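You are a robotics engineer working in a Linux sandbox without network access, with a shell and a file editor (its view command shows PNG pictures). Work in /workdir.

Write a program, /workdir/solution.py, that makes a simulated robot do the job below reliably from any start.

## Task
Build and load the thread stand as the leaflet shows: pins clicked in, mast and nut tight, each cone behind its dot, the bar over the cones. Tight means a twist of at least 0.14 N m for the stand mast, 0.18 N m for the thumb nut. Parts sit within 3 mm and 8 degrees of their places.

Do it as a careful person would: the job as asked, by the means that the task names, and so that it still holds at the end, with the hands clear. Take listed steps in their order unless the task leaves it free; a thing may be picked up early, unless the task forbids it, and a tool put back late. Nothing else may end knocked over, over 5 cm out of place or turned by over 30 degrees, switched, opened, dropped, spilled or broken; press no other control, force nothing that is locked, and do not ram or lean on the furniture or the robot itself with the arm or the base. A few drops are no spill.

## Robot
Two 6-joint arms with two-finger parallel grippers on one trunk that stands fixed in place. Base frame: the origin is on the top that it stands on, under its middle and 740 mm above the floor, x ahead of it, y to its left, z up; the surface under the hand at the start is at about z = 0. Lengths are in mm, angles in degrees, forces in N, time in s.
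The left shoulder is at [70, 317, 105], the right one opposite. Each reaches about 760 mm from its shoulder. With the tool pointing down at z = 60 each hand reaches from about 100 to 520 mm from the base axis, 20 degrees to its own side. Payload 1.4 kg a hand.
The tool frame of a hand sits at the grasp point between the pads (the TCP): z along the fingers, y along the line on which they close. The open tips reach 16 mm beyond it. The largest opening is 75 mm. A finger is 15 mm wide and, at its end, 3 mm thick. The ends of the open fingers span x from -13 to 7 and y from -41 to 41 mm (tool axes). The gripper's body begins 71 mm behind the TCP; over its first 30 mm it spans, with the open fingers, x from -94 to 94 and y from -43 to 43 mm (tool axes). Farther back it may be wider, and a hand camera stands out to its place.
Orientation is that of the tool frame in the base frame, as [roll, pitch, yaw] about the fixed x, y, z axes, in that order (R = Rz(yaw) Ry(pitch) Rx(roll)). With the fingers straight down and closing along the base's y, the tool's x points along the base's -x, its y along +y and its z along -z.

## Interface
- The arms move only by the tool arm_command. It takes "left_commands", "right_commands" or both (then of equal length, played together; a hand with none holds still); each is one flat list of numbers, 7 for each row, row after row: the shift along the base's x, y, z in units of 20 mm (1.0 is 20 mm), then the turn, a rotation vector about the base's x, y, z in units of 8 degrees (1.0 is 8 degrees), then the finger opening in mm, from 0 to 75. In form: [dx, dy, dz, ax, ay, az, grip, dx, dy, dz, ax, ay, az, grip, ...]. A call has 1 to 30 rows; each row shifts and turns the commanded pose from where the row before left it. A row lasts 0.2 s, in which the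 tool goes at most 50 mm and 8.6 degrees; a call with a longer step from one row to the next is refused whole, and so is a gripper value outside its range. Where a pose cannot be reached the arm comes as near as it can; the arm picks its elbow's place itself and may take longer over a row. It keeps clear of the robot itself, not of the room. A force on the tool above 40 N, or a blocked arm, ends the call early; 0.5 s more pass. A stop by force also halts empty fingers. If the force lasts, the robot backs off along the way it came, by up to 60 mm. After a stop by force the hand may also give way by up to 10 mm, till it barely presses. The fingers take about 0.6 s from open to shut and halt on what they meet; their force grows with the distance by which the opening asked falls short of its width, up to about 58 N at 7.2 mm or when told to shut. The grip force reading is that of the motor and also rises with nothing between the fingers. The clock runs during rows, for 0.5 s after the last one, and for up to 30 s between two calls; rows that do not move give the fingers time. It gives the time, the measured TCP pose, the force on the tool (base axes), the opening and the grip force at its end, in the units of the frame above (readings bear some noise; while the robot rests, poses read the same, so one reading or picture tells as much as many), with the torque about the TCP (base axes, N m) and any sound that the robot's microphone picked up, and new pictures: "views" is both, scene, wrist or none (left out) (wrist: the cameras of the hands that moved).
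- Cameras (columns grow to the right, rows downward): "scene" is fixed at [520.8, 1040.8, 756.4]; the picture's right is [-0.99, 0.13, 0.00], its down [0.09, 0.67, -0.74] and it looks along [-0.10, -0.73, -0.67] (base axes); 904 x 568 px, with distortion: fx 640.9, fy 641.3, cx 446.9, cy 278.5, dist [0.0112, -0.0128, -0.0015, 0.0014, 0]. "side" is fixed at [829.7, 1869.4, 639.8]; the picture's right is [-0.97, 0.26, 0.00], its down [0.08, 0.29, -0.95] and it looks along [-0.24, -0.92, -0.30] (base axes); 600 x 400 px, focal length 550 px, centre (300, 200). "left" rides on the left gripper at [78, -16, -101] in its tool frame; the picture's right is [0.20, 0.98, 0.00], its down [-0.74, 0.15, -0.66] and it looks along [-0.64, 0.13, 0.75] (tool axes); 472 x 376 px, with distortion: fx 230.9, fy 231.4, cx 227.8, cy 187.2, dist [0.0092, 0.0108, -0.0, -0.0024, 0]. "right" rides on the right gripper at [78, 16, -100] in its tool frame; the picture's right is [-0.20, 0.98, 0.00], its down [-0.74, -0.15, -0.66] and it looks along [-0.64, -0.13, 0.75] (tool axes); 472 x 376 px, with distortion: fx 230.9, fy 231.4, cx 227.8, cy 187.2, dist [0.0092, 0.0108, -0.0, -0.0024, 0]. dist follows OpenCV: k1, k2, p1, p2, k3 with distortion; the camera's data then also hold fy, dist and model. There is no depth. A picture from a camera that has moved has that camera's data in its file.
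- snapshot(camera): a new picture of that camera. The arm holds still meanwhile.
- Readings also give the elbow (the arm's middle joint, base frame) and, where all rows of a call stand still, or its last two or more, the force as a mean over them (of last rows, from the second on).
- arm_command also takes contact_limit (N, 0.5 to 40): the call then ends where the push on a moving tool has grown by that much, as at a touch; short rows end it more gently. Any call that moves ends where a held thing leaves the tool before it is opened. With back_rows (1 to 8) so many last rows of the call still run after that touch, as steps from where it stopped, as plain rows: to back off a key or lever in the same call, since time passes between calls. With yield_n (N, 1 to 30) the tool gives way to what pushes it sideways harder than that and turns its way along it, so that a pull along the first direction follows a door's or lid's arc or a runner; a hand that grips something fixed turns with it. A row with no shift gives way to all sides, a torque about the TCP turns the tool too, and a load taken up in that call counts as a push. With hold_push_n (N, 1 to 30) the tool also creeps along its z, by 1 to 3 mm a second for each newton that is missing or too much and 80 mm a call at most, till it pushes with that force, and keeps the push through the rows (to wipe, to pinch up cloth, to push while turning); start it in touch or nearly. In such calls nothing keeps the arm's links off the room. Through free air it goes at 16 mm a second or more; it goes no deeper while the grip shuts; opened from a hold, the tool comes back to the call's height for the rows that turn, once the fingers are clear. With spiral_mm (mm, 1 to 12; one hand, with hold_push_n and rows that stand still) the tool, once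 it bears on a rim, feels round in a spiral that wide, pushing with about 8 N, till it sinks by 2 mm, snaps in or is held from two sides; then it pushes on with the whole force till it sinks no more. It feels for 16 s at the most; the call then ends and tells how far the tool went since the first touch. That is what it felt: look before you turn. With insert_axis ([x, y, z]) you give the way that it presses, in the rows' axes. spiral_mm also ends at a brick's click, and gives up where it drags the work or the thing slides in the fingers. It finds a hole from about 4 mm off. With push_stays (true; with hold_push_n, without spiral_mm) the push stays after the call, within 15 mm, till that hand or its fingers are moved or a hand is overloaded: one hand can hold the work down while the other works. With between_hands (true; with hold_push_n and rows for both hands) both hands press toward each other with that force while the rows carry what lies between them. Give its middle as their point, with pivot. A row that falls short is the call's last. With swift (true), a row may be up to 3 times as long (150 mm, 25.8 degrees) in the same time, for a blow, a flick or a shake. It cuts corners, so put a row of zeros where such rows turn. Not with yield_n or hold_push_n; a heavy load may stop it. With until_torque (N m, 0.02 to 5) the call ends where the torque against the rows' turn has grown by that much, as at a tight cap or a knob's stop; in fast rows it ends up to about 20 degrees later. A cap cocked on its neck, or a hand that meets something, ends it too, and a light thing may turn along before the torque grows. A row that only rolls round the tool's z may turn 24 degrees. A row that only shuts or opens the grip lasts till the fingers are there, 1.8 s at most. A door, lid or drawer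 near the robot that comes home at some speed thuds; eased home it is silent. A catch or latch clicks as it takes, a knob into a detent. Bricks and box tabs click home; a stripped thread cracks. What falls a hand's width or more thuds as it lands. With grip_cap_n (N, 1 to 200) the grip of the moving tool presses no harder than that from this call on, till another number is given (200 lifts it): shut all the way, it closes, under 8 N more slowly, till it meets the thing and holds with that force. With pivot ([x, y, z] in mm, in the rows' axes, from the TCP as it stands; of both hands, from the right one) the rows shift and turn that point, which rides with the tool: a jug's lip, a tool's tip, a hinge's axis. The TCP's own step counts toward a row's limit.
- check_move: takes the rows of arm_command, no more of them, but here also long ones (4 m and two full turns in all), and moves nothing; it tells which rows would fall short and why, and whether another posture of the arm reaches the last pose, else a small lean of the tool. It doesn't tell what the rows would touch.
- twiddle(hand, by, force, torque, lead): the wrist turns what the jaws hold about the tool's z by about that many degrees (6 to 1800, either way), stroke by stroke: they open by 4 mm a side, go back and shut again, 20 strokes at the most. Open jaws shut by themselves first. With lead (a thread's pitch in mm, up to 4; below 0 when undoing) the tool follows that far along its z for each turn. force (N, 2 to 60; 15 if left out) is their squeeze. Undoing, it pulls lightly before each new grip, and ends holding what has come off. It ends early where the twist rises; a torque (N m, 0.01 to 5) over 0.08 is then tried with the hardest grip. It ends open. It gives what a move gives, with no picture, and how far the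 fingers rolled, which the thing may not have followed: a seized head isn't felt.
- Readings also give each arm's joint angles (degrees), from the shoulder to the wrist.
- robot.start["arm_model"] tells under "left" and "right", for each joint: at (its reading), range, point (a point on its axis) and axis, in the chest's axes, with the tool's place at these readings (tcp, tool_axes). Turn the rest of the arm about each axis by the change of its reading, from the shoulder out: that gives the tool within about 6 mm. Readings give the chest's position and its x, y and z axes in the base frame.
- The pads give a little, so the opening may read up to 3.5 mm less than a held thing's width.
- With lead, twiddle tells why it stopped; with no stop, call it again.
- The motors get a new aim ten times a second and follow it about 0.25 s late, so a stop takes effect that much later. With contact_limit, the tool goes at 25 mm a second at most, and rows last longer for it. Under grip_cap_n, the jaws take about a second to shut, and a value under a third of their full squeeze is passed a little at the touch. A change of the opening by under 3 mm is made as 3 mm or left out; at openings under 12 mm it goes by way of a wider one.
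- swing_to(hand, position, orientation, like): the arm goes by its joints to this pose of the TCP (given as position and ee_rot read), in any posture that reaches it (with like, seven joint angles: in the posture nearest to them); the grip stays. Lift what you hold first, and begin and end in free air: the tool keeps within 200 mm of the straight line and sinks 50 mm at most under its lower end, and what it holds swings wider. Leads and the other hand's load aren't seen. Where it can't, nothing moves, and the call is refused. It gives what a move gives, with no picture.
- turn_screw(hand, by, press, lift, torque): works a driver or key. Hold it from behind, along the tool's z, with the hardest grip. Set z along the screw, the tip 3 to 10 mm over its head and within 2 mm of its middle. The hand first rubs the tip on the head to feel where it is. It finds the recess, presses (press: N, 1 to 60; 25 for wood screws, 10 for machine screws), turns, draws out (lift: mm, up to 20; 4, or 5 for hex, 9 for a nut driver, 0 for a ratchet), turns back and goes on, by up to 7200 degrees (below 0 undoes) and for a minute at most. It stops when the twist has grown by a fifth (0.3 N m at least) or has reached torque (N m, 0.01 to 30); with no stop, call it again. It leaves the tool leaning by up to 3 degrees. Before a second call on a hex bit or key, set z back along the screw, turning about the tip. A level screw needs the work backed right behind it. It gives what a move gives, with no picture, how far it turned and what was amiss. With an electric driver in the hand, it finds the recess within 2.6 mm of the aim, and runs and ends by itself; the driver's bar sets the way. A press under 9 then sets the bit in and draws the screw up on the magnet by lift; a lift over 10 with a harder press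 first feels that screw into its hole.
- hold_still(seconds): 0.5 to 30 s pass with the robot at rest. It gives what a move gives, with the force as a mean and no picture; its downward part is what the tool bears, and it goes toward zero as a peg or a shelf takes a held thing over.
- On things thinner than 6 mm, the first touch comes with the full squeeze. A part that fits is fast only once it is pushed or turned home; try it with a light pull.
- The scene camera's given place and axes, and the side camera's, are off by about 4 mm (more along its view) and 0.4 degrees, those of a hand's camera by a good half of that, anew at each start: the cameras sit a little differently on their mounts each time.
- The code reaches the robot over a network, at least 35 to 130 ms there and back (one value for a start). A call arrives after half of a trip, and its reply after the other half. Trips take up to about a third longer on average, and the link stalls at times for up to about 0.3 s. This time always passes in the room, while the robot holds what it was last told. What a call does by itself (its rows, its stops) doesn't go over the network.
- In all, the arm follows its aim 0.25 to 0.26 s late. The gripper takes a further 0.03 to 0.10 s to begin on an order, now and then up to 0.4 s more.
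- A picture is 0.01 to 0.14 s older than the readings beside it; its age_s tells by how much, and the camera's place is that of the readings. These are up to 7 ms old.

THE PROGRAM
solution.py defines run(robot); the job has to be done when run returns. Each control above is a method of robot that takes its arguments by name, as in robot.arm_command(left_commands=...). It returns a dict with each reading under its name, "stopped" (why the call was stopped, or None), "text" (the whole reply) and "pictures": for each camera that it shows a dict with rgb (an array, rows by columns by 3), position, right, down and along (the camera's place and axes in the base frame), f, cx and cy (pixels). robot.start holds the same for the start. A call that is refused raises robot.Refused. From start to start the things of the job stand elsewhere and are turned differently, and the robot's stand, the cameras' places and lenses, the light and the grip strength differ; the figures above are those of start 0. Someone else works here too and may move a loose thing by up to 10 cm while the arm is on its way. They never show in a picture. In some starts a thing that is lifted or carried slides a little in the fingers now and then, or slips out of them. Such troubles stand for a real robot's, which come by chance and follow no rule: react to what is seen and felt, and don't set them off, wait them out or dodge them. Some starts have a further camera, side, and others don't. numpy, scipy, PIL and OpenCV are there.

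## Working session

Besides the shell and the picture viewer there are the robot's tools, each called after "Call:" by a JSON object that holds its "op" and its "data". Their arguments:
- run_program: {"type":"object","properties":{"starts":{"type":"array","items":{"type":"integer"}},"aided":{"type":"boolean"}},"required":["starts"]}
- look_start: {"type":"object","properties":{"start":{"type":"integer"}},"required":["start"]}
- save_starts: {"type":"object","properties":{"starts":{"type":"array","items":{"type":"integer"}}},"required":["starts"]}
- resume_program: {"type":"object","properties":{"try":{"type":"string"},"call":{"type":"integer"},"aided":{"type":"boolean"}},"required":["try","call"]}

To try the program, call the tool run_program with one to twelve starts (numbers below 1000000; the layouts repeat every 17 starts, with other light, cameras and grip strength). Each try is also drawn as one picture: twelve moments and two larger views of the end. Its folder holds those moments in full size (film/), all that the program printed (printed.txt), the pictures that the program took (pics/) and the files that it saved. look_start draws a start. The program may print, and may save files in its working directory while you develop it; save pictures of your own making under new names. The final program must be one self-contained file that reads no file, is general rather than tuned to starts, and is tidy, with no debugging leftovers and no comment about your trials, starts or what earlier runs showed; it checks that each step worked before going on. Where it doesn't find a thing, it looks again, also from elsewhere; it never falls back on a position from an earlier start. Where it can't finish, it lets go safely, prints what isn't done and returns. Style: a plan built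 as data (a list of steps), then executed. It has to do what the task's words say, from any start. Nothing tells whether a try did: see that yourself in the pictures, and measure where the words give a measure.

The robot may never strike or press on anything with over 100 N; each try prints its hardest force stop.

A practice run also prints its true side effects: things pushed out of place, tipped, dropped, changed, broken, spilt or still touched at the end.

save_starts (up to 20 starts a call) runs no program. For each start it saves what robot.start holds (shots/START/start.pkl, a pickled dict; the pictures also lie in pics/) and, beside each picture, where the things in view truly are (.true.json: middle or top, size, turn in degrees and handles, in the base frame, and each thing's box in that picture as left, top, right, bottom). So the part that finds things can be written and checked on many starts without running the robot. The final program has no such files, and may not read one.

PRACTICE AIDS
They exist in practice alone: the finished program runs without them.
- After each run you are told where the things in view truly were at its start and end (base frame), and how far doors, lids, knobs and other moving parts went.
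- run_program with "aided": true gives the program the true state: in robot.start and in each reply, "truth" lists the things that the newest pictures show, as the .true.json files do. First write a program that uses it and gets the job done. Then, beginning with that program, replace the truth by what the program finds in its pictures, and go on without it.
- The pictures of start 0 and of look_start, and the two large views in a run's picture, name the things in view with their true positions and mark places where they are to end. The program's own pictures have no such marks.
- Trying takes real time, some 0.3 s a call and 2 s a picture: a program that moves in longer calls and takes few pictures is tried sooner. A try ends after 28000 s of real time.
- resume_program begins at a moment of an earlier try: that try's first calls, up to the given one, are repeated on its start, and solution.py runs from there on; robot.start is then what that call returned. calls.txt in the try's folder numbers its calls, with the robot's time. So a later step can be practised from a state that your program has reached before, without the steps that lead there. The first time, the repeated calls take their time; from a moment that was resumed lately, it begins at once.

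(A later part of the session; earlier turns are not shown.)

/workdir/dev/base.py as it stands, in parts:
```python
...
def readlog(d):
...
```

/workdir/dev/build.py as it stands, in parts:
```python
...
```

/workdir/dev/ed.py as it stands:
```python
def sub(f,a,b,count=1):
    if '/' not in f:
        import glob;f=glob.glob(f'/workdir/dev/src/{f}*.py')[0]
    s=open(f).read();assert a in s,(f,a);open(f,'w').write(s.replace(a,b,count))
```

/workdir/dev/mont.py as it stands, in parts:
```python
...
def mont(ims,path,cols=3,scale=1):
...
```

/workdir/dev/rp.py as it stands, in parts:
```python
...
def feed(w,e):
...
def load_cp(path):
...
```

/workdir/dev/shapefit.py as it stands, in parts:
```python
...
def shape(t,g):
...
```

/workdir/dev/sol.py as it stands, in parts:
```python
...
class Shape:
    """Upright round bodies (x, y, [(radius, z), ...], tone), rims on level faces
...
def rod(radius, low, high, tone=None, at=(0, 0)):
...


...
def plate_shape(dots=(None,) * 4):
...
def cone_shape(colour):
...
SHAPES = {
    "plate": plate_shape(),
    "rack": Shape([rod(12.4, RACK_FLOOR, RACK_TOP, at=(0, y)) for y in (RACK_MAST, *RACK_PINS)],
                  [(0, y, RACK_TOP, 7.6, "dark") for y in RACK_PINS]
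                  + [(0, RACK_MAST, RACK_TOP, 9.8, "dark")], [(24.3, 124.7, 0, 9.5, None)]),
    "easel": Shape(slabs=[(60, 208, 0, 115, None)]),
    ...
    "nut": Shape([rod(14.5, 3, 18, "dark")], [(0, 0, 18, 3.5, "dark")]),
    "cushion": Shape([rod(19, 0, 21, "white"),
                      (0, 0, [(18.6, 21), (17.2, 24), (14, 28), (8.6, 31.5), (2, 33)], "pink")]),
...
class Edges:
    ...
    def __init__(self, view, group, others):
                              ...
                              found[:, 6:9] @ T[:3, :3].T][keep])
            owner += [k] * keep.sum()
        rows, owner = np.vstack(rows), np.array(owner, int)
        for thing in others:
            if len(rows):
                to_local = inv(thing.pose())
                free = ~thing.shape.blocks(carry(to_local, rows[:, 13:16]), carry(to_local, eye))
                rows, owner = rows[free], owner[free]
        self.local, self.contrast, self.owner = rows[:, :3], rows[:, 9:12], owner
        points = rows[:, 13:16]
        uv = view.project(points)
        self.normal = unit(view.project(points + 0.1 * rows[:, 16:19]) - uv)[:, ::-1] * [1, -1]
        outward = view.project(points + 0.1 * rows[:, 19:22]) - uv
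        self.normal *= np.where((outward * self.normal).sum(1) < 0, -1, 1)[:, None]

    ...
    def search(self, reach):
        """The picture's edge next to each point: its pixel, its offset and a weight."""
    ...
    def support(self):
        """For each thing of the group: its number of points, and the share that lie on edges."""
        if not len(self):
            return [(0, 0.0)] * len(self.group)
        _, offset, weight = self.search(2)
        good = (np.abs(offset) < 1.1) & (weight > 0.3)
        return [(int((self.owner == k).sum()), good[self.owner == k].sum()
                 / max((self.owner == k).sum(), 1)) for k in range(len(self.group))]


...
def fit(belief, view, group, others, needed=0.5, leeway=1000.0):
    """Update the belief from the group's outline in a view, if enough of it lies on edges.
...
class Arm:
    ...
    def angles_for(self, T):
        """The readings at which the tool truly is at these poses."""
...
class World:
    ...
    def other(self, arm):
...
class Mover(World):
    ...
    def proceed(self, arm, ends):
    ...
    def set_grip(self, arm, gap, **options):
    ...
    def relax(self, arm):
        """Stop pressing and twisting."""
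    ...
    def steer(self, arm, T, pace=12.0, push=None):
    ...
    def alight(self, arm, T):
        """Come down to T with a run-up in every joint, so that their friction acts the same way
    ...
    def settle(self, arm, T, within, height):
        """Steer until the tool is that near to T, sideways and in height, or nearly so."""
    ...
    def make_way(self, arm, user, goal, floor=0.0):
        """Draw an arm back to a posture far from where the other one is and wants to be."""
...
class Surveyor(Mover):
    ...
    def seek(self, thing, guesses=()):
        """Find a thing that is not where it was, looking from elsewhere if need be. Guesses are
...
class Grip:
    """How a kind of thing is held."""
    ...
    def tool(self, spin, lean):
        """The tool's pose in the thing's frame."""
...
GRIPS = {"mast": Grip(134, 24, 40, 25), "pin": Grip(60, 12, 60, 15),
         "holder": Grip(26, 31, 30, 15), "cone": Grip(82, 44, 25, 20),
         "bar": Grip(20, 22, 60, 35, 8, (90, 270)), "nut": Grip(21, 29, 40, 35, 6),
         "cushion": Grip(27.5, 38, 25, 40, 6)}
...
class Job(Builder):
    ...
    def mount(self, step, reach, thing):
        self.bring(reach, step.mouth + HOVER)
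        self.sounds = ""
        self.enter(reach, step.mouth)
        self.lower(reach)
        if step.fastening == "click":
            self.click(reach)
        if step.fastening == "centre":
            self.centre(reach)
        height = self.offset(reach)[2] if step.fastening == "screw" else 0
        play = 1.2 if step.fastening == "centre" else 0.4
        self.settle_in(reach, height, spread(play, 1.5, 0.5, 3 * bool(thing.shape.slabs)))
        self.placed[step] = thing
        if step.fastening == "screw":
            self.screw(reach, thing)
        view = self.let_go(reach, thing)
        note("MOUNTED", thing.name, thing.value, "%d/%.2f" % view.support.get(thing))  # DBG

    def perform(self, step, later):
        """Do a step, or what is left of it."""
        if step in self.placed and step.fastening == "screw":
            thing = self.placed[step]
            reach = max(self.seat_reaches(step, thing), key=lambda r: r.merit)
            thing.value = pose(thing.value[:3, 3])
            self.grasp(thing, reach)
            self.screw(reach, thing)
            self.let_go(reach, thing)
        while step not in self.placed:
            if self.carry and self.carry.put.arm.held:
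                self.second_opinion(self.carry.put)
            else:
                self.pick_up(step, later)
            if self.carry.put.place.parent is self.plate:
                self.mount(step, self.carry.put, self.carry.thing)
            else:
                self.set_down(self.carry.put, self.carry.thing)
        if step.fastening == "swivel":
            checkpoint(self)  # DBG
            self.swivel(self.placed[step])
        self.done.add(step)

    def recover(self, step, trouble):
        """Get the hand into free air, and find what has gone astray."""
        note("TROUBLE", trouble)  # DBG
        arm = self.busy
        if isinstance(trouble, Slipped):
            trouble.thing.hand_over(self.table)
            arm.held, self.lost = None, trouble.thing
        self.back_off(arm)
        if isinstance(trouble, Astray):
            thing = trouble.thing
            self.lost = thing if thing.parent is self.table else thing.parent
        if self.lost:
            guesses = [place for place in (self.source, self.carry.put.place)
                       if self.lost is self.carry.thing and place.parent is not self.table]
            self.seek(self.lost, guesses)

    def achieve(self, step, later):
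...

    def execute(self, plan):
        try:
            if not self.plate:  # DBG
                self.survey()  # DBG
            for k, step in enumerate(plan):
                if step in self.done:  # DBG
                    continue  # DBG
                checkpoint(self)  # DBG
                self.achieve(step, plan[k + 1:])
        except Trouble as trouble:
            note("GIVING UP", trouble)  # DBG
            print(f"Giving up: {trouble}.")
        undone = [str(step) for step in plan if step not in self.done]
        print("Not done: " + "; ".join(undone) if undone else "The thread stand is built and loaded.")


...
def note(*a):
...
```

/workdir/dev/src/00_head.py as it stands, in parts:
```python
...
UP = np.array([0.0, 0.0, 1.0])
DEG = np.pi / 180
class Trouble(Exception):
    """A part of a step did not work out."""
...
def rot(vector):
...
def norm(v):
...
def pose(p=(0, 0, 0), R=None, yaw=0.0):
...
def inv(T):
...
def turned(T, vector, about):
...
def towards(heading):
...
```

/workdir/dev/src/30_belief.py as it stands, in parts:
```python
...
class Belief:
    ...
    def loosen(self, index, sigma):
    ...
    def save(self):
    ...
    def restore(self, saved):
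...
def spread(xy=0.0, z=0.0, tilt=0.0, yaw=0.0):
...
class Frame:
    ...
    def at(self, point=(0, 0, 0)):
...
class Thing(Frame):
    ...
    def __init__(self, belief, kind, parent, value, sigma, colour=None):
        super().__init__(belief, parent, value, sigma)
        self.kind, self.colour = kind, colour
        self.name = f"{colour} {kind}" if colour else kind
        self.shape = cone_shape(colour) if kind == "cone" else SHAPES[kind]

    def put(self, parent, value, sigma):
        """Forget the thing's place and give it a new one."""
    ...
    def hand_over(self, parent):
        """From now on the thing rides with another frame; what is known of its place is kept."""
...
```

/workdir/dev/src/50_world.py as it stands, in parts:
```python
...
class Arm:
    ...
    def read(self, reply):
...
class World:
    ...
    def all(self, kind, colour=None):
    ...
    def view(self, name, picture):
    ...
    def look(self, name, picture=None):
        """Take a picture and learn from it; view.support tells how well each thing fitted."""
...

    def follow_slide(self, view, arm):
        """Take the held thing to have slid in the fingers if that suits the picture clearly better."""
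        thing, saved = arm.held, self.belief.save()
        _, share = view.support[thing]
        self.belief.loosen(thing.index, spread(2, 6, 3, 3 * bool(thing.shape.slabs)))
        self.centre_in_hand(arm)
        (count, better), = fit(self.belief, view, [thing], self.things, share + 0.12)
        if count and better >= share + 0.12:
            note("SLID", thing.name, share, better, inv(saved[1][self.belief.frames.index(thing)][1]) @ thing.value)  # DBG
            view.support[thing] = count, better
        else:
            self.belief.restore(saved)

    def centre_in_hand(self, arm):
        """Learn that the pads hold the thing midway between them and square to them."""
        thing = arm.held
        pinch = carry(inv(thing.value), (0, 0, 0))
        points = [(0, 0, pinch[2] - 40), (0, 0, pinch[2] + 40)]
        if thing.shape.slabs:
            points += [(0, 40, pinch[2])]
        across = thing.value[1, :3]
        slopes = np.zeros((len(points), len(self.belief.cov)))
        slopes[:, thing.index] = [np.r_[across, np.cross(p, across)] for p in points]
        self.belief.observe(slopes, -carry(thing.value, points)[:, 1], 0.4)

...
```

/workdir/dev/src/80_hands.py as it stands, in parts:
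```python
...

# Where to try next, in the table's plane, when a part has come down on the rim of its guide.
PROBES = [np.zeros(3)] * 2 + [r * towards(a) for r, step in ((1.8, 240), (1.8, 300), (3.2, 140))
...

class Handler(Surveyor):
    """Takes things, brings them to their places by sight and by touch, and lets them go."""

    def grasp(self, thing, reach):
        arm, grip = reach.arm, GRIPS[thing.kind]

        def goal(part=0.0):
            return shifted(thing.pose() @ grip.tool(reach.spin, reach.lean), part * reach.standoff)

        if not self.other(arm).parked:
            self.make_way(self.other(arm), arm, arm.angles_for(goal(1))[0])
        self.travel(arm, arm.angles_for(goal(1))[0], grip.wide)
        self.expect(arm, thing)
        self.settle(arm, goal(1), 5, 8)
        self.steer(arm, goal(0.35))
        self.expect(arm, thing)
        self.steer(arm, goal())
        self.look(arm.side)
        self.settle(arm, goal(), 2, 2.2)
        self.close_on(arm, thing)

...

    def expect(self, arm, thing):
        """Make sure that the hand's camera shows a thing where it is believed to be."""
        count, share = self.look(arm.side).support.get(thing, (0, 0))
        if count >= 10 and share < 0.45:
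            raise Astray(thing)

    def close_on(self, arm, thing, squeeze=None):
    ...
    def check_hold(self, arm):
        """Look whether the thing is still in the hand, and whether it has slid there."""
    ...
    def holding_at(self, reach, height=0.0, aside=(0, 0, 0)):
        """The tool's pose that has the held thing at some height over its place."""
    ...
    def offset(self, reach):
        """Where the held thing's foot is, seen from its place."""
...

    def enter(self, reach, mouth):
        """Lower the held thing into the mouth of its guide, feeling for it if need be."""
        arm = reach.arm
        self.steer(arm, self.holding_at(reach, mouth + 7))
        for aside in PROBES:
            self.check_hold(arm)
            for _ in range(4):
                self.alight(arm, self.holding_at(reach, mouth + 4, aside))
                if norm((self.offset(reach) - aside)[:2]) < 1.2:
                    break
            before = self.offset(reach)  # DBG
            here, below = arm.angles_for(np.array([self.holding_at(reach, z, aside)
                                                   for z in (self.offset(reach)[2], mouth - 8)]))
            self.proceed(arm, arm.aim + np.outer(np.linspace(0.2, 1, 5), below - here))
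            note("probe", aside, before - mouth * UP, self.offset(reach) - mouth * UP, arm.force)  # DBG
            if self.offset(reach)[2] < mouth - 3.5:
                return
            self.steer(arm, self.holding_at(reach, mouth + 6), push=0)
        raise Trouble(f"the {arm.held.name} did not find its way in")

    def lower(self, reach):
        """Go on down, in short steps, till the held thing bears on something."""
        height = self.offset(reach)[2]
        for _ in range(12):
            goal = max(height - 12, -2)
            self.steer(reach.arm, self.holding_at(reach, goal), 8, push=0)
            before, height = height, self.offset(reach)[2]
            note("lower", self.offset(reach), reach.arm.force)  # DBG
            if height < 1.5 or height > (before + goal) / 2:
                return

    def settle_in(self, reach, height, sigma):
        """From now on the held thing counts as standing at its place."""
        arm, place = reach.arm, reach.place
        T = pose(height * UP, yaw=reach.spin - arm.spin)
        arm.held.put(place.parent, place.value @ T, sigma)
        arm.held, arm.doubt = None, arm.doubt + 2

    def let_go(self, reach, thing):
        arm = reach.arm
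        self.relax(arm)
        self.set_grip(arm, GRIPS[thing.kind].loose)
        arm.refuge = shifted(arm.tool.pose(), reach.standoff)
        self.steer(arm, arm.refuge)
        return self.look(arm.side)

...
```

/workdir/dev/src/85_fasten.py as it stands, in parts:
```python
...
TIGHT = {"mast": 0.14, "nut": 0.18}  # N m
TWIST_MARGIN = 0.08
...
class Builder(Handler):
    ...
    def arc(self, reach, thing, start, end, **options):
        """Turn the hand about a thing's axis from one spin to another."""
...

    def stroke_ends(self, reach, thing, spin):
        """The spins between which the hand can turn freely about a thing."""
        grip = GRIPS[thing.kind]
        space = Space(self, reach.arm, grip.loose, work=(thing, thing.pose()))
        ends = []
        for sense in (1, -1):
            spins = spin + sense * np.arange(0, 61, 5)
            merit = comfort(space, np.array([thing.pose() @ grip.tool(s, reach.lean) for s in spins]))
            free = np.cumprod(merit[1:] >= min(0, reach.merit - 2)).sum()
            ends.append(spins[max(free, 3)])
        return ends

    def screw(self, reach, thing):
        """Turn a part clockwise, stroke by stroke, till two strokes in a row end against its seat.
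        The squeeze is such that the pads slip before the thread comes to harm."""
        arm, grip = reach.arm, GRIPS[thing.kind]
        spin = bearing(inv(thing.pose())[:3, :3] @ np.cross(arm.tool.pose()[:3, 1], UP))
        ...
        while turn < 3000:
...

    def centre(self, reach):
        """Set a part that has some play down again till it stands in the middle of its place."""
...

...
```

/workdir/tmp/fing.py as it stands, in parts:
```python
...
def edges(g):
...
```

View /workdir/runs/018_start1/film.png

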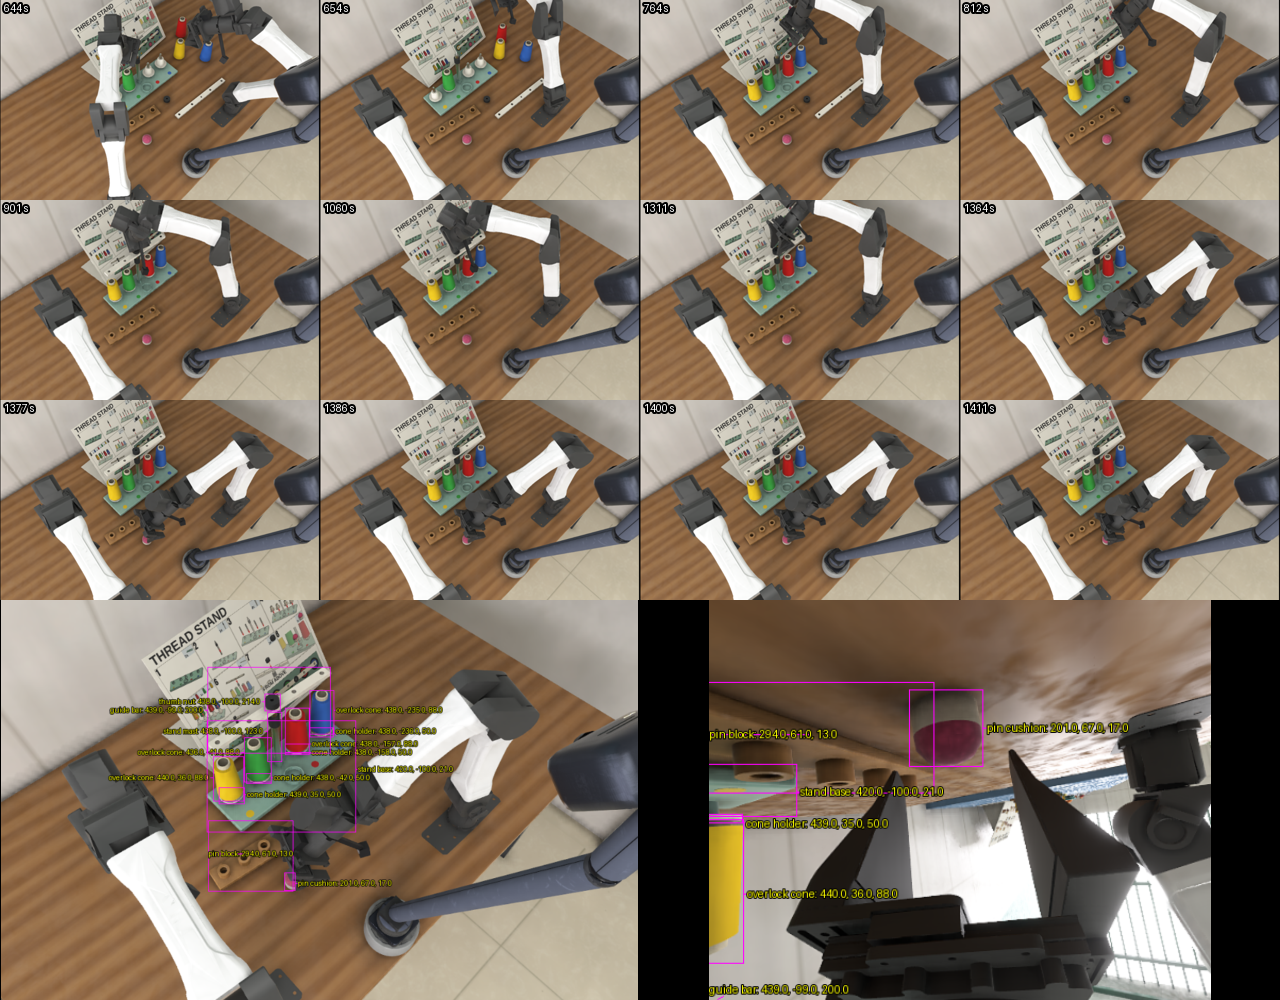

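```bash
cd /workdir && ls runs/018_start1/pics | wc -l; awk -F'[# ]' '$2>=788 && $2<=796' runs/018_start1/notes.txt | cut -c1-170;  grep -e 'inhand' runs/018_start1/notes.txt | awk -F'[# ]' '$2>=470 && $2<=560' | cut -c1-120; python3 - <<'E'
import sys;sys.path.insert(0,'/workdir/dev')
from rp import *
L=readlog('runs/018_start1')
ims=[lab(cv2.resize([e for e in L if e[3]==n][0][2]['pictures']['right']['rgb'],None,fx=.8,fy=.8),str(n)) for n in (475,477,540,544,549,587,790,792) if 'right' in [e for e in L if e[3]==n][0][2].get('pictures',{})]
print([(e[3],list(e[2].get('pictures',{}))) for e in L if 530<e[3]<600 and e[2].get('pictures')])
mont(ims,'tmp/m2.png',4)
E
```

```text
268
#788 t1353 look scene pla189/0.9 lea110/1.0 rac264/0.9 mas17/0.9 hol16/0.7 hol17/0.9 hol16/0.8 con68/1.0 con66/1.0 con60/1.0 con62/1.0 bar100/0.9 cus39/1.0
#788 t1353 CARRY cushion 8.73 right 45.00 70 10 P[385.45 -100.66 15.80][-0.02 0.03 -0.04]
#790 t1358 look right pla47/0.9 rac262/0.8 con31/0.9 cus66/0.6
#790 t1358   settle [-2.45 1.89 -0.25] 0.68
#792 t1360 look right pla43/0.8 rac228/0.8 hol13/0.6 con31/0.9 cus71/0.3
#792 t1360 TROUBLE the cushion is not where it was
#795 t1363 look scene pla196/0.9 lea138/1.0 rac165/0.9 mas54/1.0 hol16/0.7 hol17/0.9 hol17/0.8 hol16/0.7 con68/1.0 con66/1.0 con66/1.0 con62/1.0 bar146/0.9 nut31/1.0
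#796 t1363 look right pla44/0.8 rac253/0.7 con30/0.9
#796 t1363 FOUND cushion 0 P[201.62 65.35 0.03][-0.00 -0.00 0.00]
#475 t746 inhand P[0.44 -0.25 81.05][41.71 155.15 -8.03] 44.30 99/0.80
#477 t749 inhand P[0.00 -0.02 86.22][41.71 154.73 -7.61] 43.20 98/0.78
#479 t750 inhand P[0.04 -0.04 86.24][41.72 154.74 -7.62] 43.20 98/0.79
#487 t759 inhand P[0.07 -0.07 86.16][41.73 154.76 -7.60] 43.20 98/0.83
#501 t773 inhand P[0.02 7.97 20.67][107.83 106.82 -34.03] 21.20 156/0.99
#503 t778 inhand P[0.02 7.86 22.17][107.74 106.86 -34.04] 20.90 155/0.93
#505 t780 inhand P[0.03 7.86 22.29][107.69 106.90 -34.03] 20.90 155/0.89
#540 t822 inhand P[-4.78 -4.02 19.52][-48.39 132.83 17.67] 27.00 35/0.74
#542 t827 inhand P[-4.81 -4.06 19.56][-48.39 132.80 17.67] 27.00 35/0.80
#544 t828 inhand P[-4.80 -4.03 19.54][-48.40 132.82 17.67] 27.00 36/0.75
#550 t836 inhand P[-4.79 -4.00 19.56][-48.41 132.81 17.66] 27.00 35/0.80
#554 t840 inhand P[-4.77 -3.98 19.54][-48.41 132.81 17.66] 27.00 35/0.77
#558 t844 inhand P[-4.77 -3.96 19.53][-48.41 132.82 17.66] 27.00 35/0.74
[(531, ['scene']), (533, ['right']), (535, ['right']), (537, ['right']), (540, ['right']), (542, ['right']), (544, ['right']), (550, ['right']), (554, ['right']), (558, ['right']), (562, ['right']), (566, ['right']), (570, ['right']), (575, ['right']), (580, ['right']), (584, ['right']), (592, ['right'])]
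```

```bash
cd /workdir && cat > dev/held.py <<'E'
"""replay the looks of a run between a checkpoint and the release; yields (w, arm, thing, n, picture, held)"""
from rp import *
import re as _re,os
def looks(run,L=None,first_cp=None):
    L=L or readlog(run);notes=open(run+'/notes.txt').read().split('\n')
    cps={int(_re.search(r'cp(\d+)',f)[1]):f for f in glob.glob(run+'/cp*.txt')}
    if first_cp: cps[int(_re.search(r'cp(\d+)',first_cp)[1])]=first_cp
    ns=sorted(cps)
    for a,b in zip(ns,ns[1:]+[99999]):
        w,_=load_cp(cps[a]);w.lost=None;w.sounds=''
        for t in w.things: t.shape=cone_shape(t.colour) if t.kind=='cone' else plate_shape(w.dots) if t.kind=='plate' else SHAPES[t.kind]
        for x in w.arms.values(): x.joints.parent=x.joints.base
        N=[l for l in notes if l and l[0]=='#' and a<=int(l[1:].split()[0])<=b]
        C=[l.split() for l in N if ' CARRY ' in l and int(l[1:].split()[0])<b]
        if not C or any('TROUBLE' in l and 'cushion' not in l for l in N): continue
        kind=C[0][4] if C[0][4]=='cone' else C[0][3];col=C[0][3] if kind=='cone' else None
        arm=w.arms['left' if 'left' in C[0] else 'right'];thing=None;pre=[]
        for e in L:
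            if not a<e[3]<=b: continue
            feed(w,e)
            rows=e[1].get(arm.side+'_commands')
            if 'grip_cap_n' in e[1] and not arm.held:
                thing=min(w.all(kind,col),key=lambda t:norm(t.at()[:2]-arm.tool.at()[:2]));thing.hand_over(arm.tool);arm.held=thing
                w.belief.loosen(thing.index,spread(1,.3,1,bool(thing.shape.slabs)));w.centre_in_hand(arm)
            elif arm.held and rows and (rows[-1]>0 or 'grip_cap_n' in e[1]): break
            if e[0]=='snapshot':
                c=e[1]['camera'];p=e[2]['pictures'][c]
                if c==arm.side: yield w,arm,arm.held or min(w.all(kind,col),key=lambda t:norm(t.at()[:2]-arm.tool.at()[:2])),e[3],p
                w.look(c,p)
E
python3 - <<'E'
import sys;sys.path.insert(0,'/workdir/dev')
from ed import sub
s=open('/workdir/dev/src/50_world.py').read()
a=s.index('    def follow_slide');b=s.index('    def centre_in_hand')
s=s[:a]+'''    def follow_slide(self, view, arm):
        """Take the held thing to have slid in the fingers if that suits the picture clearly better."""
        thing = arm.held
        for sigma, gain in ((spread(z=7), 0.05), (spread(2, 6, 3, 3 * bool(thing.shape.slabs)), 0.14)):
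            saved, needed = self.belief.save(), view.support[thing][1] + gain
            before = thing.value  # DBG
            self.belief.loosen(thing.index, sigma)
            self.centre_in_hand(arm)
            (count, share), = fit(self.belief, view, [thing], self.things, needed)
            if count and share >= needed:
                note("SLID", thing.name, view.support[thing][1], share, inv(before) @ thing.value)  # DBG
                view.support[thing] = count, share
            else:
                self.belief.restore(saved)

'''+s[b:]
open('/workdir/dev/src/50_world.py','w').write(s)
E
python3 dev/build.py; cat > tmp/t27.py <<'E'
import sys;sys.path.insert(0,'/workdir/dev')
from held import *
for run,cp in (('runs/015_start1',None),('runs/016_start1','runs/015_start1/cp186.txt'),('runs/018_start1',None)):
  for w,arm,t,n,p in looks(run,first_cp=cp):
    if t.kind=='nut' and n>550 or n>800: continue
    S=w.belief.save();v=w.look(arm.side,p);ref=t.value.copy();sup=v.support[t];w.belief.restore(S);out=''
    if arm.held:
        for by,tilt in ((3,0),(6,0),(12,0),(3,5)):
            t.value=turned(t.value@pose((0,0,by)),np.array([0,tilt*DEG,0]),np.zeros(3));w.belief.loosen(t.index,spread(z=.5));v=w.look(arm.side,p);e=(inv(ref)@t.value)[:3,3]
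            out+=f' | {norm(e[:2]):4.1f} {e[2]:4.1f} {v.support[t][1]:.2f}';w.belief.restore(S)
    else:
        for by in ((20,0,0),(0,20,0),(-40,0,0),(0,-40,0)):
            t.value=t.value@pose(by);v=w.look(arm.side,p);out+=' %d/%.2f'%v.support[t];w.belief.restore(S)
    print(n,t.kind,'H' if arm.held else '-','%d/%.2f'%sup,out,flush=True)
E
OMP_NUM_THREADS=1 python3 tmp/t27.py 2>&1 | tail -120
```

```text
10 mast - 70/0.87  83/0.18 79/0.23 50/0.32 55/0.16
12 mast - 104/0.89  104/0.09 111/0.29 67/0.24 86/0.10
14 mast - 107/0.88  93/0.08 110/0.17 68/0.16 72/0.11
17 mast H 94/0.90  |  1.0 -0.1 0.86 |  2.2 -0.2 0.83 |  0.2 -0.2 0.89 | 11.6 -0.1 0.72
19 mast H 95/0.96  |  0.0 -0.1 0.95 |  0.0 -0.1 0.95 |  0.0 -0.1 0.95 | 11.5  3.0 0.68
21 mast H 95/0.95  |  0.0 -0.0 0.94 |  0.0 -0.0 0.95 |  0.0  0.0 0.95 | 11.5  3.0 0.67
131 pin - 47/0.87  52/0.31 60/0.13 51/0.18 36/0.19
133 pin - 52/0.85  56/0.46 48/0.06 73/0.08 39/0.21
135 pin - 58/0.91  60/0.40 39/0.15 81/0.09 22/0.05
138 pin H 33/0.91  |  1.2  2.7 0.82 |  0.4  6.0 0.78 |  0.4  0.5 0.94 |  5.2 -10.9 0.85
140 pin H 33/0.94  |  0.1 -0.1 0.91 |  0.0 -0.0 0.94 |  0.0 -0.0 0.94 |  4.1 -11.0 0.75
142 pin H 32/0.91  |  0.1 -0.2 0.90 |  0.1 -0.2 0.91 |  0.1 -0.2 0.90 |  2.4 -1.0 0.88
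159 pin - 48/0.96  44/0.25 53/0.26 64/0.03 38/0.11
162 pin - 43/1.00  25/0.12 49/0.31 47/0.02 39/0.26
164 pin - 52/0.96  22/0.41 60/0.30 64/0.03 37/0.19
167 pin H 34/0.97  |  1.0  2.9 0.85 |  1.7 -13.7 0.83 |  0.1  0.1 0.97 |  3.6  3.8 0.79
169 pin H 34/0.94  |  0.1 -0.5 0.97 |  0.2 -0.4 0.97 |  0.0 12.1 0.77 |  4.6  6.2 0.72
171 pin H 34/0.88  |  0.1 -0.4 0.88 |  0.0 16.0 0.75 |  0.0 11.9 0.77 |  5.3 -1.1 0.73
188 pin - 41/1.00  46/0.30 45/0.38 30/0.10 36/0.08
191 pin - 54/0.80  51/0.08 59/0.27 64/0.28 61/0.10
193 pin - 58/0.88  50/0.20 61/0.41 73/0.23 55/0.02
196 pin H 46/0.91  |  1.4  1.1 0.80 |  0.3  5.7 0.74 |  0.3 11.7 0.78 |  5.4  2.4 0.91
198 pin H 46/0.93  |  0.0 -0.1 0.93 |  0.0 -0.1 0.96 |  0.1 11.9 0.81 |  4.9  2.7 0.91
200 pin H 45/0.96  |  0.1  0.3 0.96 |  0.1  0.3 0.96 |  0.1 11.9 0.76 |  5.2  2.6 0.80
204 pin H 44/0.95  |  0.1  2.7 0.86 |  0.1  6.1 0.88 |  0.1 11.8 0.78 |  5.3  0.4 0.87
188 pin - 42/0.86  47/0.28 45/0.44 29/0.10 34/0.21
191 pin - 54/0.93  52/0.13 60/0.27 64/0.31 61/0.08
193 pin - 60/0.88  49/0.10 63/0.41 72/0.14 57/0.11
196 pin H 46/0.93  |  0.9  0.3 0.96 |  0.4  5.7 0.76 |  0.4 11.8 0.76 |  5.2  2.8 0.83
198 pin H 45/0.93  |  0.2  8.9 0.82 |  0.1  5.9 0.83 |  0.1 11.9 0.77 |  4.9  2.8 0.87
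200 pin H 45/0.93  |  0.1  0.2 0.96 |  0.1  5.9 0.83 |  0.1 12.0 0.83 |  5.1  2.9 0.80
217 pin - 46/0.80  54/0.06 52/0.21 60/0.12 55/0.13
220 pin - 51/0.84  40/0.05 60/0.25 72/0.19 62/0.19
222 pin - 57/0.89  37/0.05 65/0.26 77/0.17 67/0.19
225 pin H 36/0.81  |  1.1  2.5 0.74 |  1.4 -16.6 0.73 |  0.1  0.1 0.81 |  4.8 -11.4 0.71
227 pin H 36/1.00  |  0.0 -0.1 0.97 |  0.0 -0.1 0.97 |  0.1  0.2 1.00 |  5.1  3.2 0.70
229 pin H 36/0.94  |  0.0  0.2 0.94 |  0.0  0.2 0.94 |  0.0  0.2 0.94 |  3.9 -0.6 0.86
247 holder - 74/0.92  72/0.03 74/0.16 53/0.08 71/0.00
249 holder - 87/0.93  84/0.07 74/0.14 85/0.05 73/0.03
251 holder - 93/0.92  82/0.07 78/0.18 114/0.02 70/0.04
254 holder H 72/0.89  |  0.3  0.5 0.90 |  0.4  0.6 0.90 |  0.1  0.1 0.89 |  1.2  0.0 0.83
256 holder H 73/0.73  |  0.1  0.0 0.72 |  0.0 -0.1 0.74 |  0.0 -0.1 0.74 |  1.7  0.0 0.65
258 holder H 73/0.77  |  0.1  0.0 0.77 |  0.0  0.0 0.78 |  0.0  0.0 0.78 |  0.0 -0.1 0.77
269 holder - 82/0.96  81/0.33 78/0.13 57/0.18 67/0.04
273 holder - 101/0.96  91/0.38 88/0.12 93/0.09 79/0.11
275 holder - 110/0.72  96/0.47 91/0.20 131/0.18 75/0.05
284 holder H 77/0.81  |  0.3  0.1 0.81 |  0.6  0.2 0.81 |  0.1  0.0 0.81 |  1.2 -0.1 0.80
286 holder H 77/0.69  |  0.1  0.3 0.69 |  0.0  0.0 0.69 |  0.0 -0.0 0.69 |  1.6 -0.8 0.46
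288 holder H 77/0.58  |  0.1  0.3 0.62 |  0.0 -0.1 0.58 |  0.1 -0.1 0.58 |  1.7 -1.1 0.38
301 holder - 82/0.83  83/0.05 79/0.13 66/0.05 58/0.03
303 holder - 101/0.65  83/0.07 93/0.23 93/0.11 104/0.01
305 holder - 110/0.63  84/0.08 91/0.22 82/0.09 121/0.00
311 holder H 81/0.93  |  0.4  0.1 0.93 |  0.8  0.3 0.94 |  0.3  0.1 0.93 |  0.2  0.0 0.93
313 holder H 85/0.75  |  0.0 -0.0 0.75 |  0.0 -0.0 0.74 |  0.0 -0.0 0.74 |  0.1 -0.1 0.74
315 holder H 84/0.85  |  0.1 -0.0 0.84 |  0.1  0.0 0.85 |  0.1 -0.0 0.84 |  0.2 -0.0 0.84
325 holder - 73/0.82  71/0.03 71/0.04 63/0.00 60/0.02
328 holder - 87/0.87  73/0.05 77/0.08 87/0.05 94/0.03
330 holder - 94/0.82  77/0.04 79/0.15 90/0.04 97/0.02
333 holder H 71/0.94  |  0.5  0.8 0.94 |  0.4  0.5 0.94 |  0.1  0.2 0.94 |  0.2  0.1 0.94
335 holder H 71/0.80  |  0.0 -0.0 0.80 |  0.1  0.1 0.79 |  0.0  0.0 0.80 |  2.0  0.4 0.64
337 holder H 71/0.77  |  0.0  0.1 0.76 |  0.0  0.0 0.76 |  0.0  0.0 0.76 |  0.3  0.1 0.76
348 cone - 68/0.99  73/0.19 63/0.08 55/0.00 72/0.03
350 cone - 114/0.75  121/0.10 100/0.06 90/0.07 93/0.00
352 cone - 123/0.78  114/0.09 93/0.10 86/0.08 97/0.04
356 cone H 94/0.81  |  0.7  0.5 0.74 |  0.0 -0.3 0.82 |  0.2 -0.5 0.82 |  0.7  0.0 0.78
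359 cone H 95/0.76  |  0.1  0.0 0.76 |  0.1 -0.1 0.77 |  0.0  0.0 0.76 |  1.6  0.4 0.74
392 cone - 80/1.00  87/0.01 72/0.04 58/0.00 88/0.02
395 cone - 124/0.92  116/0.04 102/0.09 94/0.01 92/0.07
397 cone - 134/0.84  124/0.03 122/0.03 101/0.03 91/0.01
430 cone - 72/0.99  80/0.04 66/0.03 50/0.02 79/0.00
433 cone - 113/0.91  117/0.03 99/0.06 86/0.05 94/0.00
435 cone - 140/0.84  127/0.02 121/0.13 106/0.01 94/0.00
439 cone H 108/0.82  |  0.1  0.1 0.82 |  0.5  0.3 0.80 |  0.3 -0.1 0.83 |  0.2 -0.1 0.82
441 cone H 108/0.74  |  0.1  0.1 0.74 |  0.0  0.0 0.74 |  0.0  0.0 0.74 |  1.3  0.3 0.67
443 cone H 108/0.74  |  0.0  0.1 0.74 |  0.0  0.0 0.75 |  0.0  0.1 0.74 |  1.3  0.3 0.67
452 cone H 108/0.59  |  0.0 -0.0 0.59 |  0.0 -0.0 0.59 |  0.0 -0.0 0.59 |  6.6  4.8 0.42
456 cone H 108/0.58  |  0.0 -0.0 0.58 |  0.0 -0.0 0.58 |  0.0 -0.0 0.58 |  6.6  4.9 0.42
461 cone H 108/0.60  |  0.0  0.5 0.56 |  0.0 -0.0 0.60 |  0.0 -0.0 0.60 |  2.0  0.3 0.56
468 cone - 88/1.00  92/0.01 81/0.01 71/0.01 89/0.01
470 cone - 113/1.00  107/0.06 101/0.04 94/0.03 84/0.00
472 cone - 126/0.99  119/0.06 117/0.01 105/0.01 86/0.02
475 cone H 99/0.80  |  0.2  1.0 0.83 |  1.1  1.4 0.74 |  0.4 -0.9 0.79 |  0.1  0.2 0.80
477 cone H 98/0.78  |  0.0  0.0 0.76 |  0.0  0.1 0.77 |  0.0  0.1 0.77 |  0.4 -0.0 0.78
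479 cone H 98/0.78  |  0.1 -0.1 0.77 |  0.0 -0.2 0.77 |  0.0 -0.1 0.78 |  0.4 -0.1 0.79
487 cone H 98/0.80  |  0.0 -0.1 0.82 |  0.0 -0.0 0.80 |  0.0 -0.0 0.81 |  0.3  0.1 0.79
494 bar - 205/0.99  169/0.10 194/0.81 175/0.10 200/0.72
496 bar - 233/0.86  176/0.06 240/0.67 166/0.11 222/0.71
498 bar - 243/0.90  172/0.06 254/0.70 175/0.10 233/0.68
501 bar H 156/0.99  |  0.4  0.2 1.00 |  0.4  0.2 0.94 |  0.1 -0.0 0.99 |  0.7  0.2 1.00
503 bar H 154/0.94  |  0.2  0.0 0.94 |  0.1 -0.0 0.94 |  0.1 -0.0 0.93 |  0.3  0.1 0.94
505 bar H 154/0.89  |  0.0 -0.0 0.89 |  0.0 -0.0 0.89 |  0.0 -0.0 0.89 |  0.2  0.1 0.90
790 cushion - 66/0.64  64/0.02 59/0.02 58/0.10 63/0.00
792 cushion - 71/0.31  62/0.02 67/0.01 72/0.10 90/0.01
796 cushion - 65/0.54  62/0.03 59/0.03 62/0.02 63/0.00
799 cushion - 65/0.66  63/0.03 59/0.03 60/0.07 60/0.00
```

```bash
cd /workdir && python3 - <<'E'
import sys;sys.path.insert(0,'/workdir/dev')
from ed import sub
sub('20','Shape([rod(19, 0, 21, "white"),','Shape([rod(19, 0, 21),')
sub('50','''            saved, needed = self.belief.save(), view.support[thing][1] + gain
            before = thing.value  # DBG
''','''            saved, (count, share) = self.belief.save(), view.support[thing]
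            needed, points = share + gain, count * share + 2.5
            before = thing.value  # DBG
''')
sub('50','''            if count and share >= needed:
''','''            if share >= needed and count * share > points:
''')
sub('40','''        self.local, self.contrast, self.owner = rows[:, :3], rows[:, 9:12], owner
''','''        self.local, self.contrast, self.owner = rows[:, :3], rows[:, 9:12], owner
        self.on_rim = rows[:, 12] == 0
''')
sub('40','''        """For each thing of the group: its number of points, and the share that lie on edges."""
''','''        """For each thing of the group: its number of points, and the share that lie on edges. The
        sides of a slab would fit anywhere along it, so its holes have to fit as well."""
''')
sub('40','''        return [(int((self.owner == k).sum()), good[self.owner == k].sum()
                 / max((self.owner == k).sum(), 1)) for k in range(len(self.group))]
''','''        out = []
        for k, thing in enumerate(self.group):
            own, holes = good[self.owner == k], good[(self.owner == k) & self.on_rim]
            share = own.sum() / max(len(own), 1)
            if len(holes) >= 20 and thing.shape and thing.shape.slabs:
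                share = min(share, holes.mean() * 1.5)
            out.append((len(own), share))
        return out
''')
# hands
s=open('dev/src/80_hands.py').read()
a=s.index('# Where to try');b=s.index('class Handler')
s=s[:a]+'''# Where to try next when a part has come down on the rim of its guide: ahead of the hand, which its
# camera judges worst, and to its left.
PROBES = [(0, 0), (-1.5, 0), (1.5, 0), (0, 0), (-3, 0), (3, 0), (0, 1.6), (0, -1.6), (-1.8, 1.6),
          (1.8, -1.6), (1.8, 1.6), (-1.8, -1.6), (-4.5, 0), (4.5, 0)]


'''+s[b:]
a=s.index('    def enter(');b=s.index('    def lower(')
s=s[:a]+'''    def enter(self, reach, mouth):
        """Lower the held thing into the mouth of its guide, feeling for it if need be."""
        arm, thing = reach.arm, reach.arm.held
        self.steer(arm, self.holding_at(reach, mouth + 8))
        self.check_hold(arm)
        for ahead, left in PROBES:
            aside = ahead * towards(reach.spin) + left * towards(reach.spin + 90)
            for _ in range(4):
                self.alight(arm, self.holding_at(reach, mouth + 4.5, aside))
                if norm((self.offset(reach) - aside)[:2]) < 1.1:
                    break
            before = self.offset(reach)  # DBG
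            here, below = arm.angles_for(np.array([self.holding_at(reach, z, aside)
                                                   for z in (self.offset(reach)[2], mouth - 8)]))
            self.proceed(arm, arm.aim + np.outer(np.linspace(0.2, 1, 5), below - here))
            felt = self.offset(reach)  # DBG
            self.check_hold(arm)
            depth = mouth - self.offset(reach)[2]
            R = rot(-UP * reach.spin * DEG)  # DBG
            note("probe", thing.kind, (ahead, left), R @ before - mouth * UP, R @ felt - mouth * UP, R @ self.offset(reach) - mouth * UP, arm.force[2])  # DBG
            if depth > 2.4:
                return
            if depth < -2:
                thing.value = thing.value @ pose(depth * UP)
            self.steer(arm, self.holding_at(reach, mouth + 7), push=0)
        raise Trouble(f"the {thing.name} did not find its way in")

'''+s[b:]
open('dev/src/80_hands.py','w').write(s)
sub('80','''        T = pose(height * UP, yaw=reach.spin - arm.spin)
        arm.held.put(place.parent, place.value @ T, sigma)
''','''        arm.held.put(place.parent, place.value @ pose(height * UP), sigma)
''')
sub('80','''        self.look(arm.side)
        self.settle(arm, goal(), 2, 2.2)
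''','''        self.expect(arm, thing, 0.3)
        self.settle(arm, goal(), 2, 2.2)
''')
sub('80','''    def expect(self, arm, thing):''','''    def expect(self, arm, thing, needed=0.45):''')
sub('80','''        if count >= 10 and share < 0.45:
''','''        if count >= 10 and share < needed * thing.plainness:
''')
sub('30','''        self.kind, self.colour = kind, colour
''','''        self.kind, self.colour = kind, colour
        self.plainness = 1.0  # lowered when the thing has proved hard to make out
''')
sub('80','''        self.relax(arm)
        self.set_grip(arm, GRIPS[thing.kind].loose)
''','''        if arm.grip == 0:
            self.relax(arm)
            self.set_grip(arm, GRIPS[thing.kind].loose)
''')
sub('70','"nut": Grip(21, 29, 40, 35, 6)','"nut": Grip(21, 29, 34, 35, 6)')
s=open('dev/src/85_fasten.py').read()
a=s.index('    def screw(');b=s.index('    def centre(')
s=s[:a]+'''    def screw(self, reach, thing, seat):
        """Turn a part clockwise, stroke by stroke, till two strokes in a row end against its seat.
        The squeeze is such that the pads slip before the thread comes to harm."""
        arm, grip, spin = reach.arm, GRIPS[thing.kind], reach.spin
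        first, last = self.stroke_ends(reach, thing)
        idle, tight, squeeze = [], 0, grip.squeeze
        for stroke in range(45):
            push = 2 * (stroke < 3)
            self.arc(reach, thing, spin, last, pace=16 if tight or push else 28, push=push)
            twist = arm.torque[2] - np.median(idle or [0.1])
            note("stroke", spin, last, twist, arm.torque[2], arm.force, thing.value[:3, 3])  # DBG
            tight = tight + 1 if twist > TIGHT[thing.kind] + TWIST_MARGIN else 0
            if not tight and twist > 0.15:
                squeeze += 5
            if push or twist > 0.1:
                self.relax(arm)
            self.set_grip(arm, grip.loose)
            spin = reach.spin if tight == 2 else min(last + 30, first) if tight else first
            self.arc(reach, thing, last, spin, pace=38)
            idle.append(-arm.torque[2])
            self.belief.loosen(thing.index, spread(z=0.5))
            self.expect(arm, thing, 0.3)
            if tight == 2:
                if thing.value[2, 3] > seat + 2.5:
                    raise Trouble(f"the {thing.name} binds above its seat")
                return
            self.settle(arm, thing.pose() @ grip.tool(spin, reach.lean), 2, 1.5)
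            self.close_on(arm, thing, squeeze)
        raise Trouble(f"the {thing.name} does not get tight")

'''+s[b:]
s=s.replace('def stroke_ends(self, reach, thing, spin):','def stroke_ends(self, reach, thing):').replace('spins = spin + sense','spins = reach.spin + sense')
open('dev/src/85_fasten.py','w').write(s)
sub('90','self.screw(reach, thing)','self.screw(reach, thing, step.foot[2])',5)
sub('90','''            thing.value = pose(thing.value[:3, 3])
''','')
sub('90','''            self.seek(self.lost, guesses)
''','''            thing, before = self.lost, self.lost.at()
            self.seek(thing, guesses)
            if isinstance(trouble, Astray) and norm(thing.at() - before) < 4:
                trouble.thing.plainness *= 0.6
''')
sub('90','''            self.lost = thing if thing.parent is self.table else thing.parent
''','''            self.lost = self.rack if thing.parent is self.rack else thing
''')
sub('90','''        undone = [str''','''        self.stand_back()
        undone = [str''')
sub('90','''    def execute(self, plan):''','''    def stand_back(self):
        for arm in self.arms.values():
            with contextlib.suppress(Trouble):
                self.make_way(arm, self.other(arm), self.other(arm).q)

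    def execute(self, plan):''')
E
python3 dev/build.py; sed -i 's/for x in w.arms.values(): x.joints.parent/for t in w.things: t.plainness=1\n        for x in w.arms.values(): x.joints.parent/' dev/held.py; OMP_NUM_THREADS=1 python3 tmp/t27.py 2>&1 | grep -e 'pin H' -e bar -e cush | head -40
```

```text
138 pin H 33/0.91  |  1.2  2.7 0.82 |  0.4  6.0 0.78 |  0.4  0.5 0.94 |  5.2 -10.9 0.85
140 pin H 33/0.94  |  0.1 -0.1 0.91 |  0.0 -0.0 0.94 |  0.0 -0.0 0.94 |  4.1 -11.0 0.75
142 pin H 32/0.91  |  0.1 -0.2 0.90 |  0.1 -0.2 0.91 |  0.1 -0.2 0.90 |  2.4 -1.0 0.88
167 pin H 34/0.97  |  1.0  2.9 0.82 |  1.7 -13.7 0.88 |  0.1  0.1 0.97 |  3.5  3.8 0.79
169 pin H 34/0.94  |  0.1 -0.4 0.97 |  0.1 -0.4 0.97 |  0.0 12.1 0.77 |  5.0  3.3 0.63
171 pin H 34/0.88  |  0.1 -0.4 0.88 |  0.0  6.0 0.68 |  0.0 11.9 0.77 |  5.3 -1.1 0.76
196 pin H 46/0.91  |  1.6  1.2 0.83 |  0.4  5.7 0.74 |  0.4 11.7 0.76 |  5.4  2.4 0.91
198 pin H 46/0.93  |  0.0 -0.1 0.93 |  0.0 -0.1 0.93 |  0.1 12.0 0.81 |  4.9  2.7 0.91
200 pin H 45/0.96  |  0.1  0.3 0.96 |  0.2  3.6 0.88 |  0.1 12.0 0.81 |  5.2  2.6 0.80
204 pin H 45/0.93  |  0.1  2.7 0.86 |  0.1  6.1 0.88 |  0.2  6.1 0.88 |  5.1  2.9 0.82
196 pin H 46/0.93  |  1.2  2.0 0.83 |  0.4  5.7 0.76 |  0.4 11.8 0.76 |  5.2  2.8 0.83
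198 pin H 45/0.91  |  0.1  2.9 0.77 |  0.2  6.0 0.86 |  0.1 11.9 0.77 |  5.0  2.8 0.87
200 pin H 45/0.93  |  0.1  0.2 0.93 |  0.1  5.9 0.80 |  0.1 12.0 0.83 |  5.1  2.9 0.78
225 pin H 36/0.81  |  1.1  2.5 0.72 |  1.3 -16.5 0.73 |  0.0  0.1 0.81 |  4.8 -11.3 0.74
227 pin H 36/1.00  |  0.0 -0.1 0.97 |  0.1 -0.1 0.97 |  0.1  0.2 1.00 |  5.1  3.2 0.70
229 pin H 36/0.94  |  0.0  0.1 0.94 |  0.0  0.1 0.94 |  0.0  0.2 0.94 |  3.9 -0.7 0.86
494 bar - 205/0.99  168/0.06 194/0.08 175/0.10 200/0.06
496 bar - 233/0.86  176/0.06 240/0.03 166/0.08 222/0.18
498 bar - 243/0.91  172/0.06 254/0.03 174/0.00 233/0.14
501 bar H 156/0.99  |  0.4  0.2 1.00 |  0.5  0.2 0.87 |  0.1  0.0 0.99 |  0.7  0.3 1.00
503 bar H 154/0.94  |  0.2  0.0 0.94 |  0.1 -0.0 0.94 |  0.1 -0.0 0.94 |  0.3  0.2 0.94
505 bar H 154/0.89  |  0.0 -0.0 0.89 |  0.0 -0.0 0.89 |  0.0 -0.0 0.89 |  0.2  0.1 0.90
790 cushion - 84/0.74  82/0.05 76/0.08 78/0.18 84/0.00
792 cushion - 92/0.50  81/0.05 86/0.10 95/0.18 114/0.02
796 cushion - 85/0.69  80/0.04 76/0.12 81/0.14 85/0.01
799 cushion - 84/0.76  80/0.09 76/0.07 80/0.15 82/0.02
```

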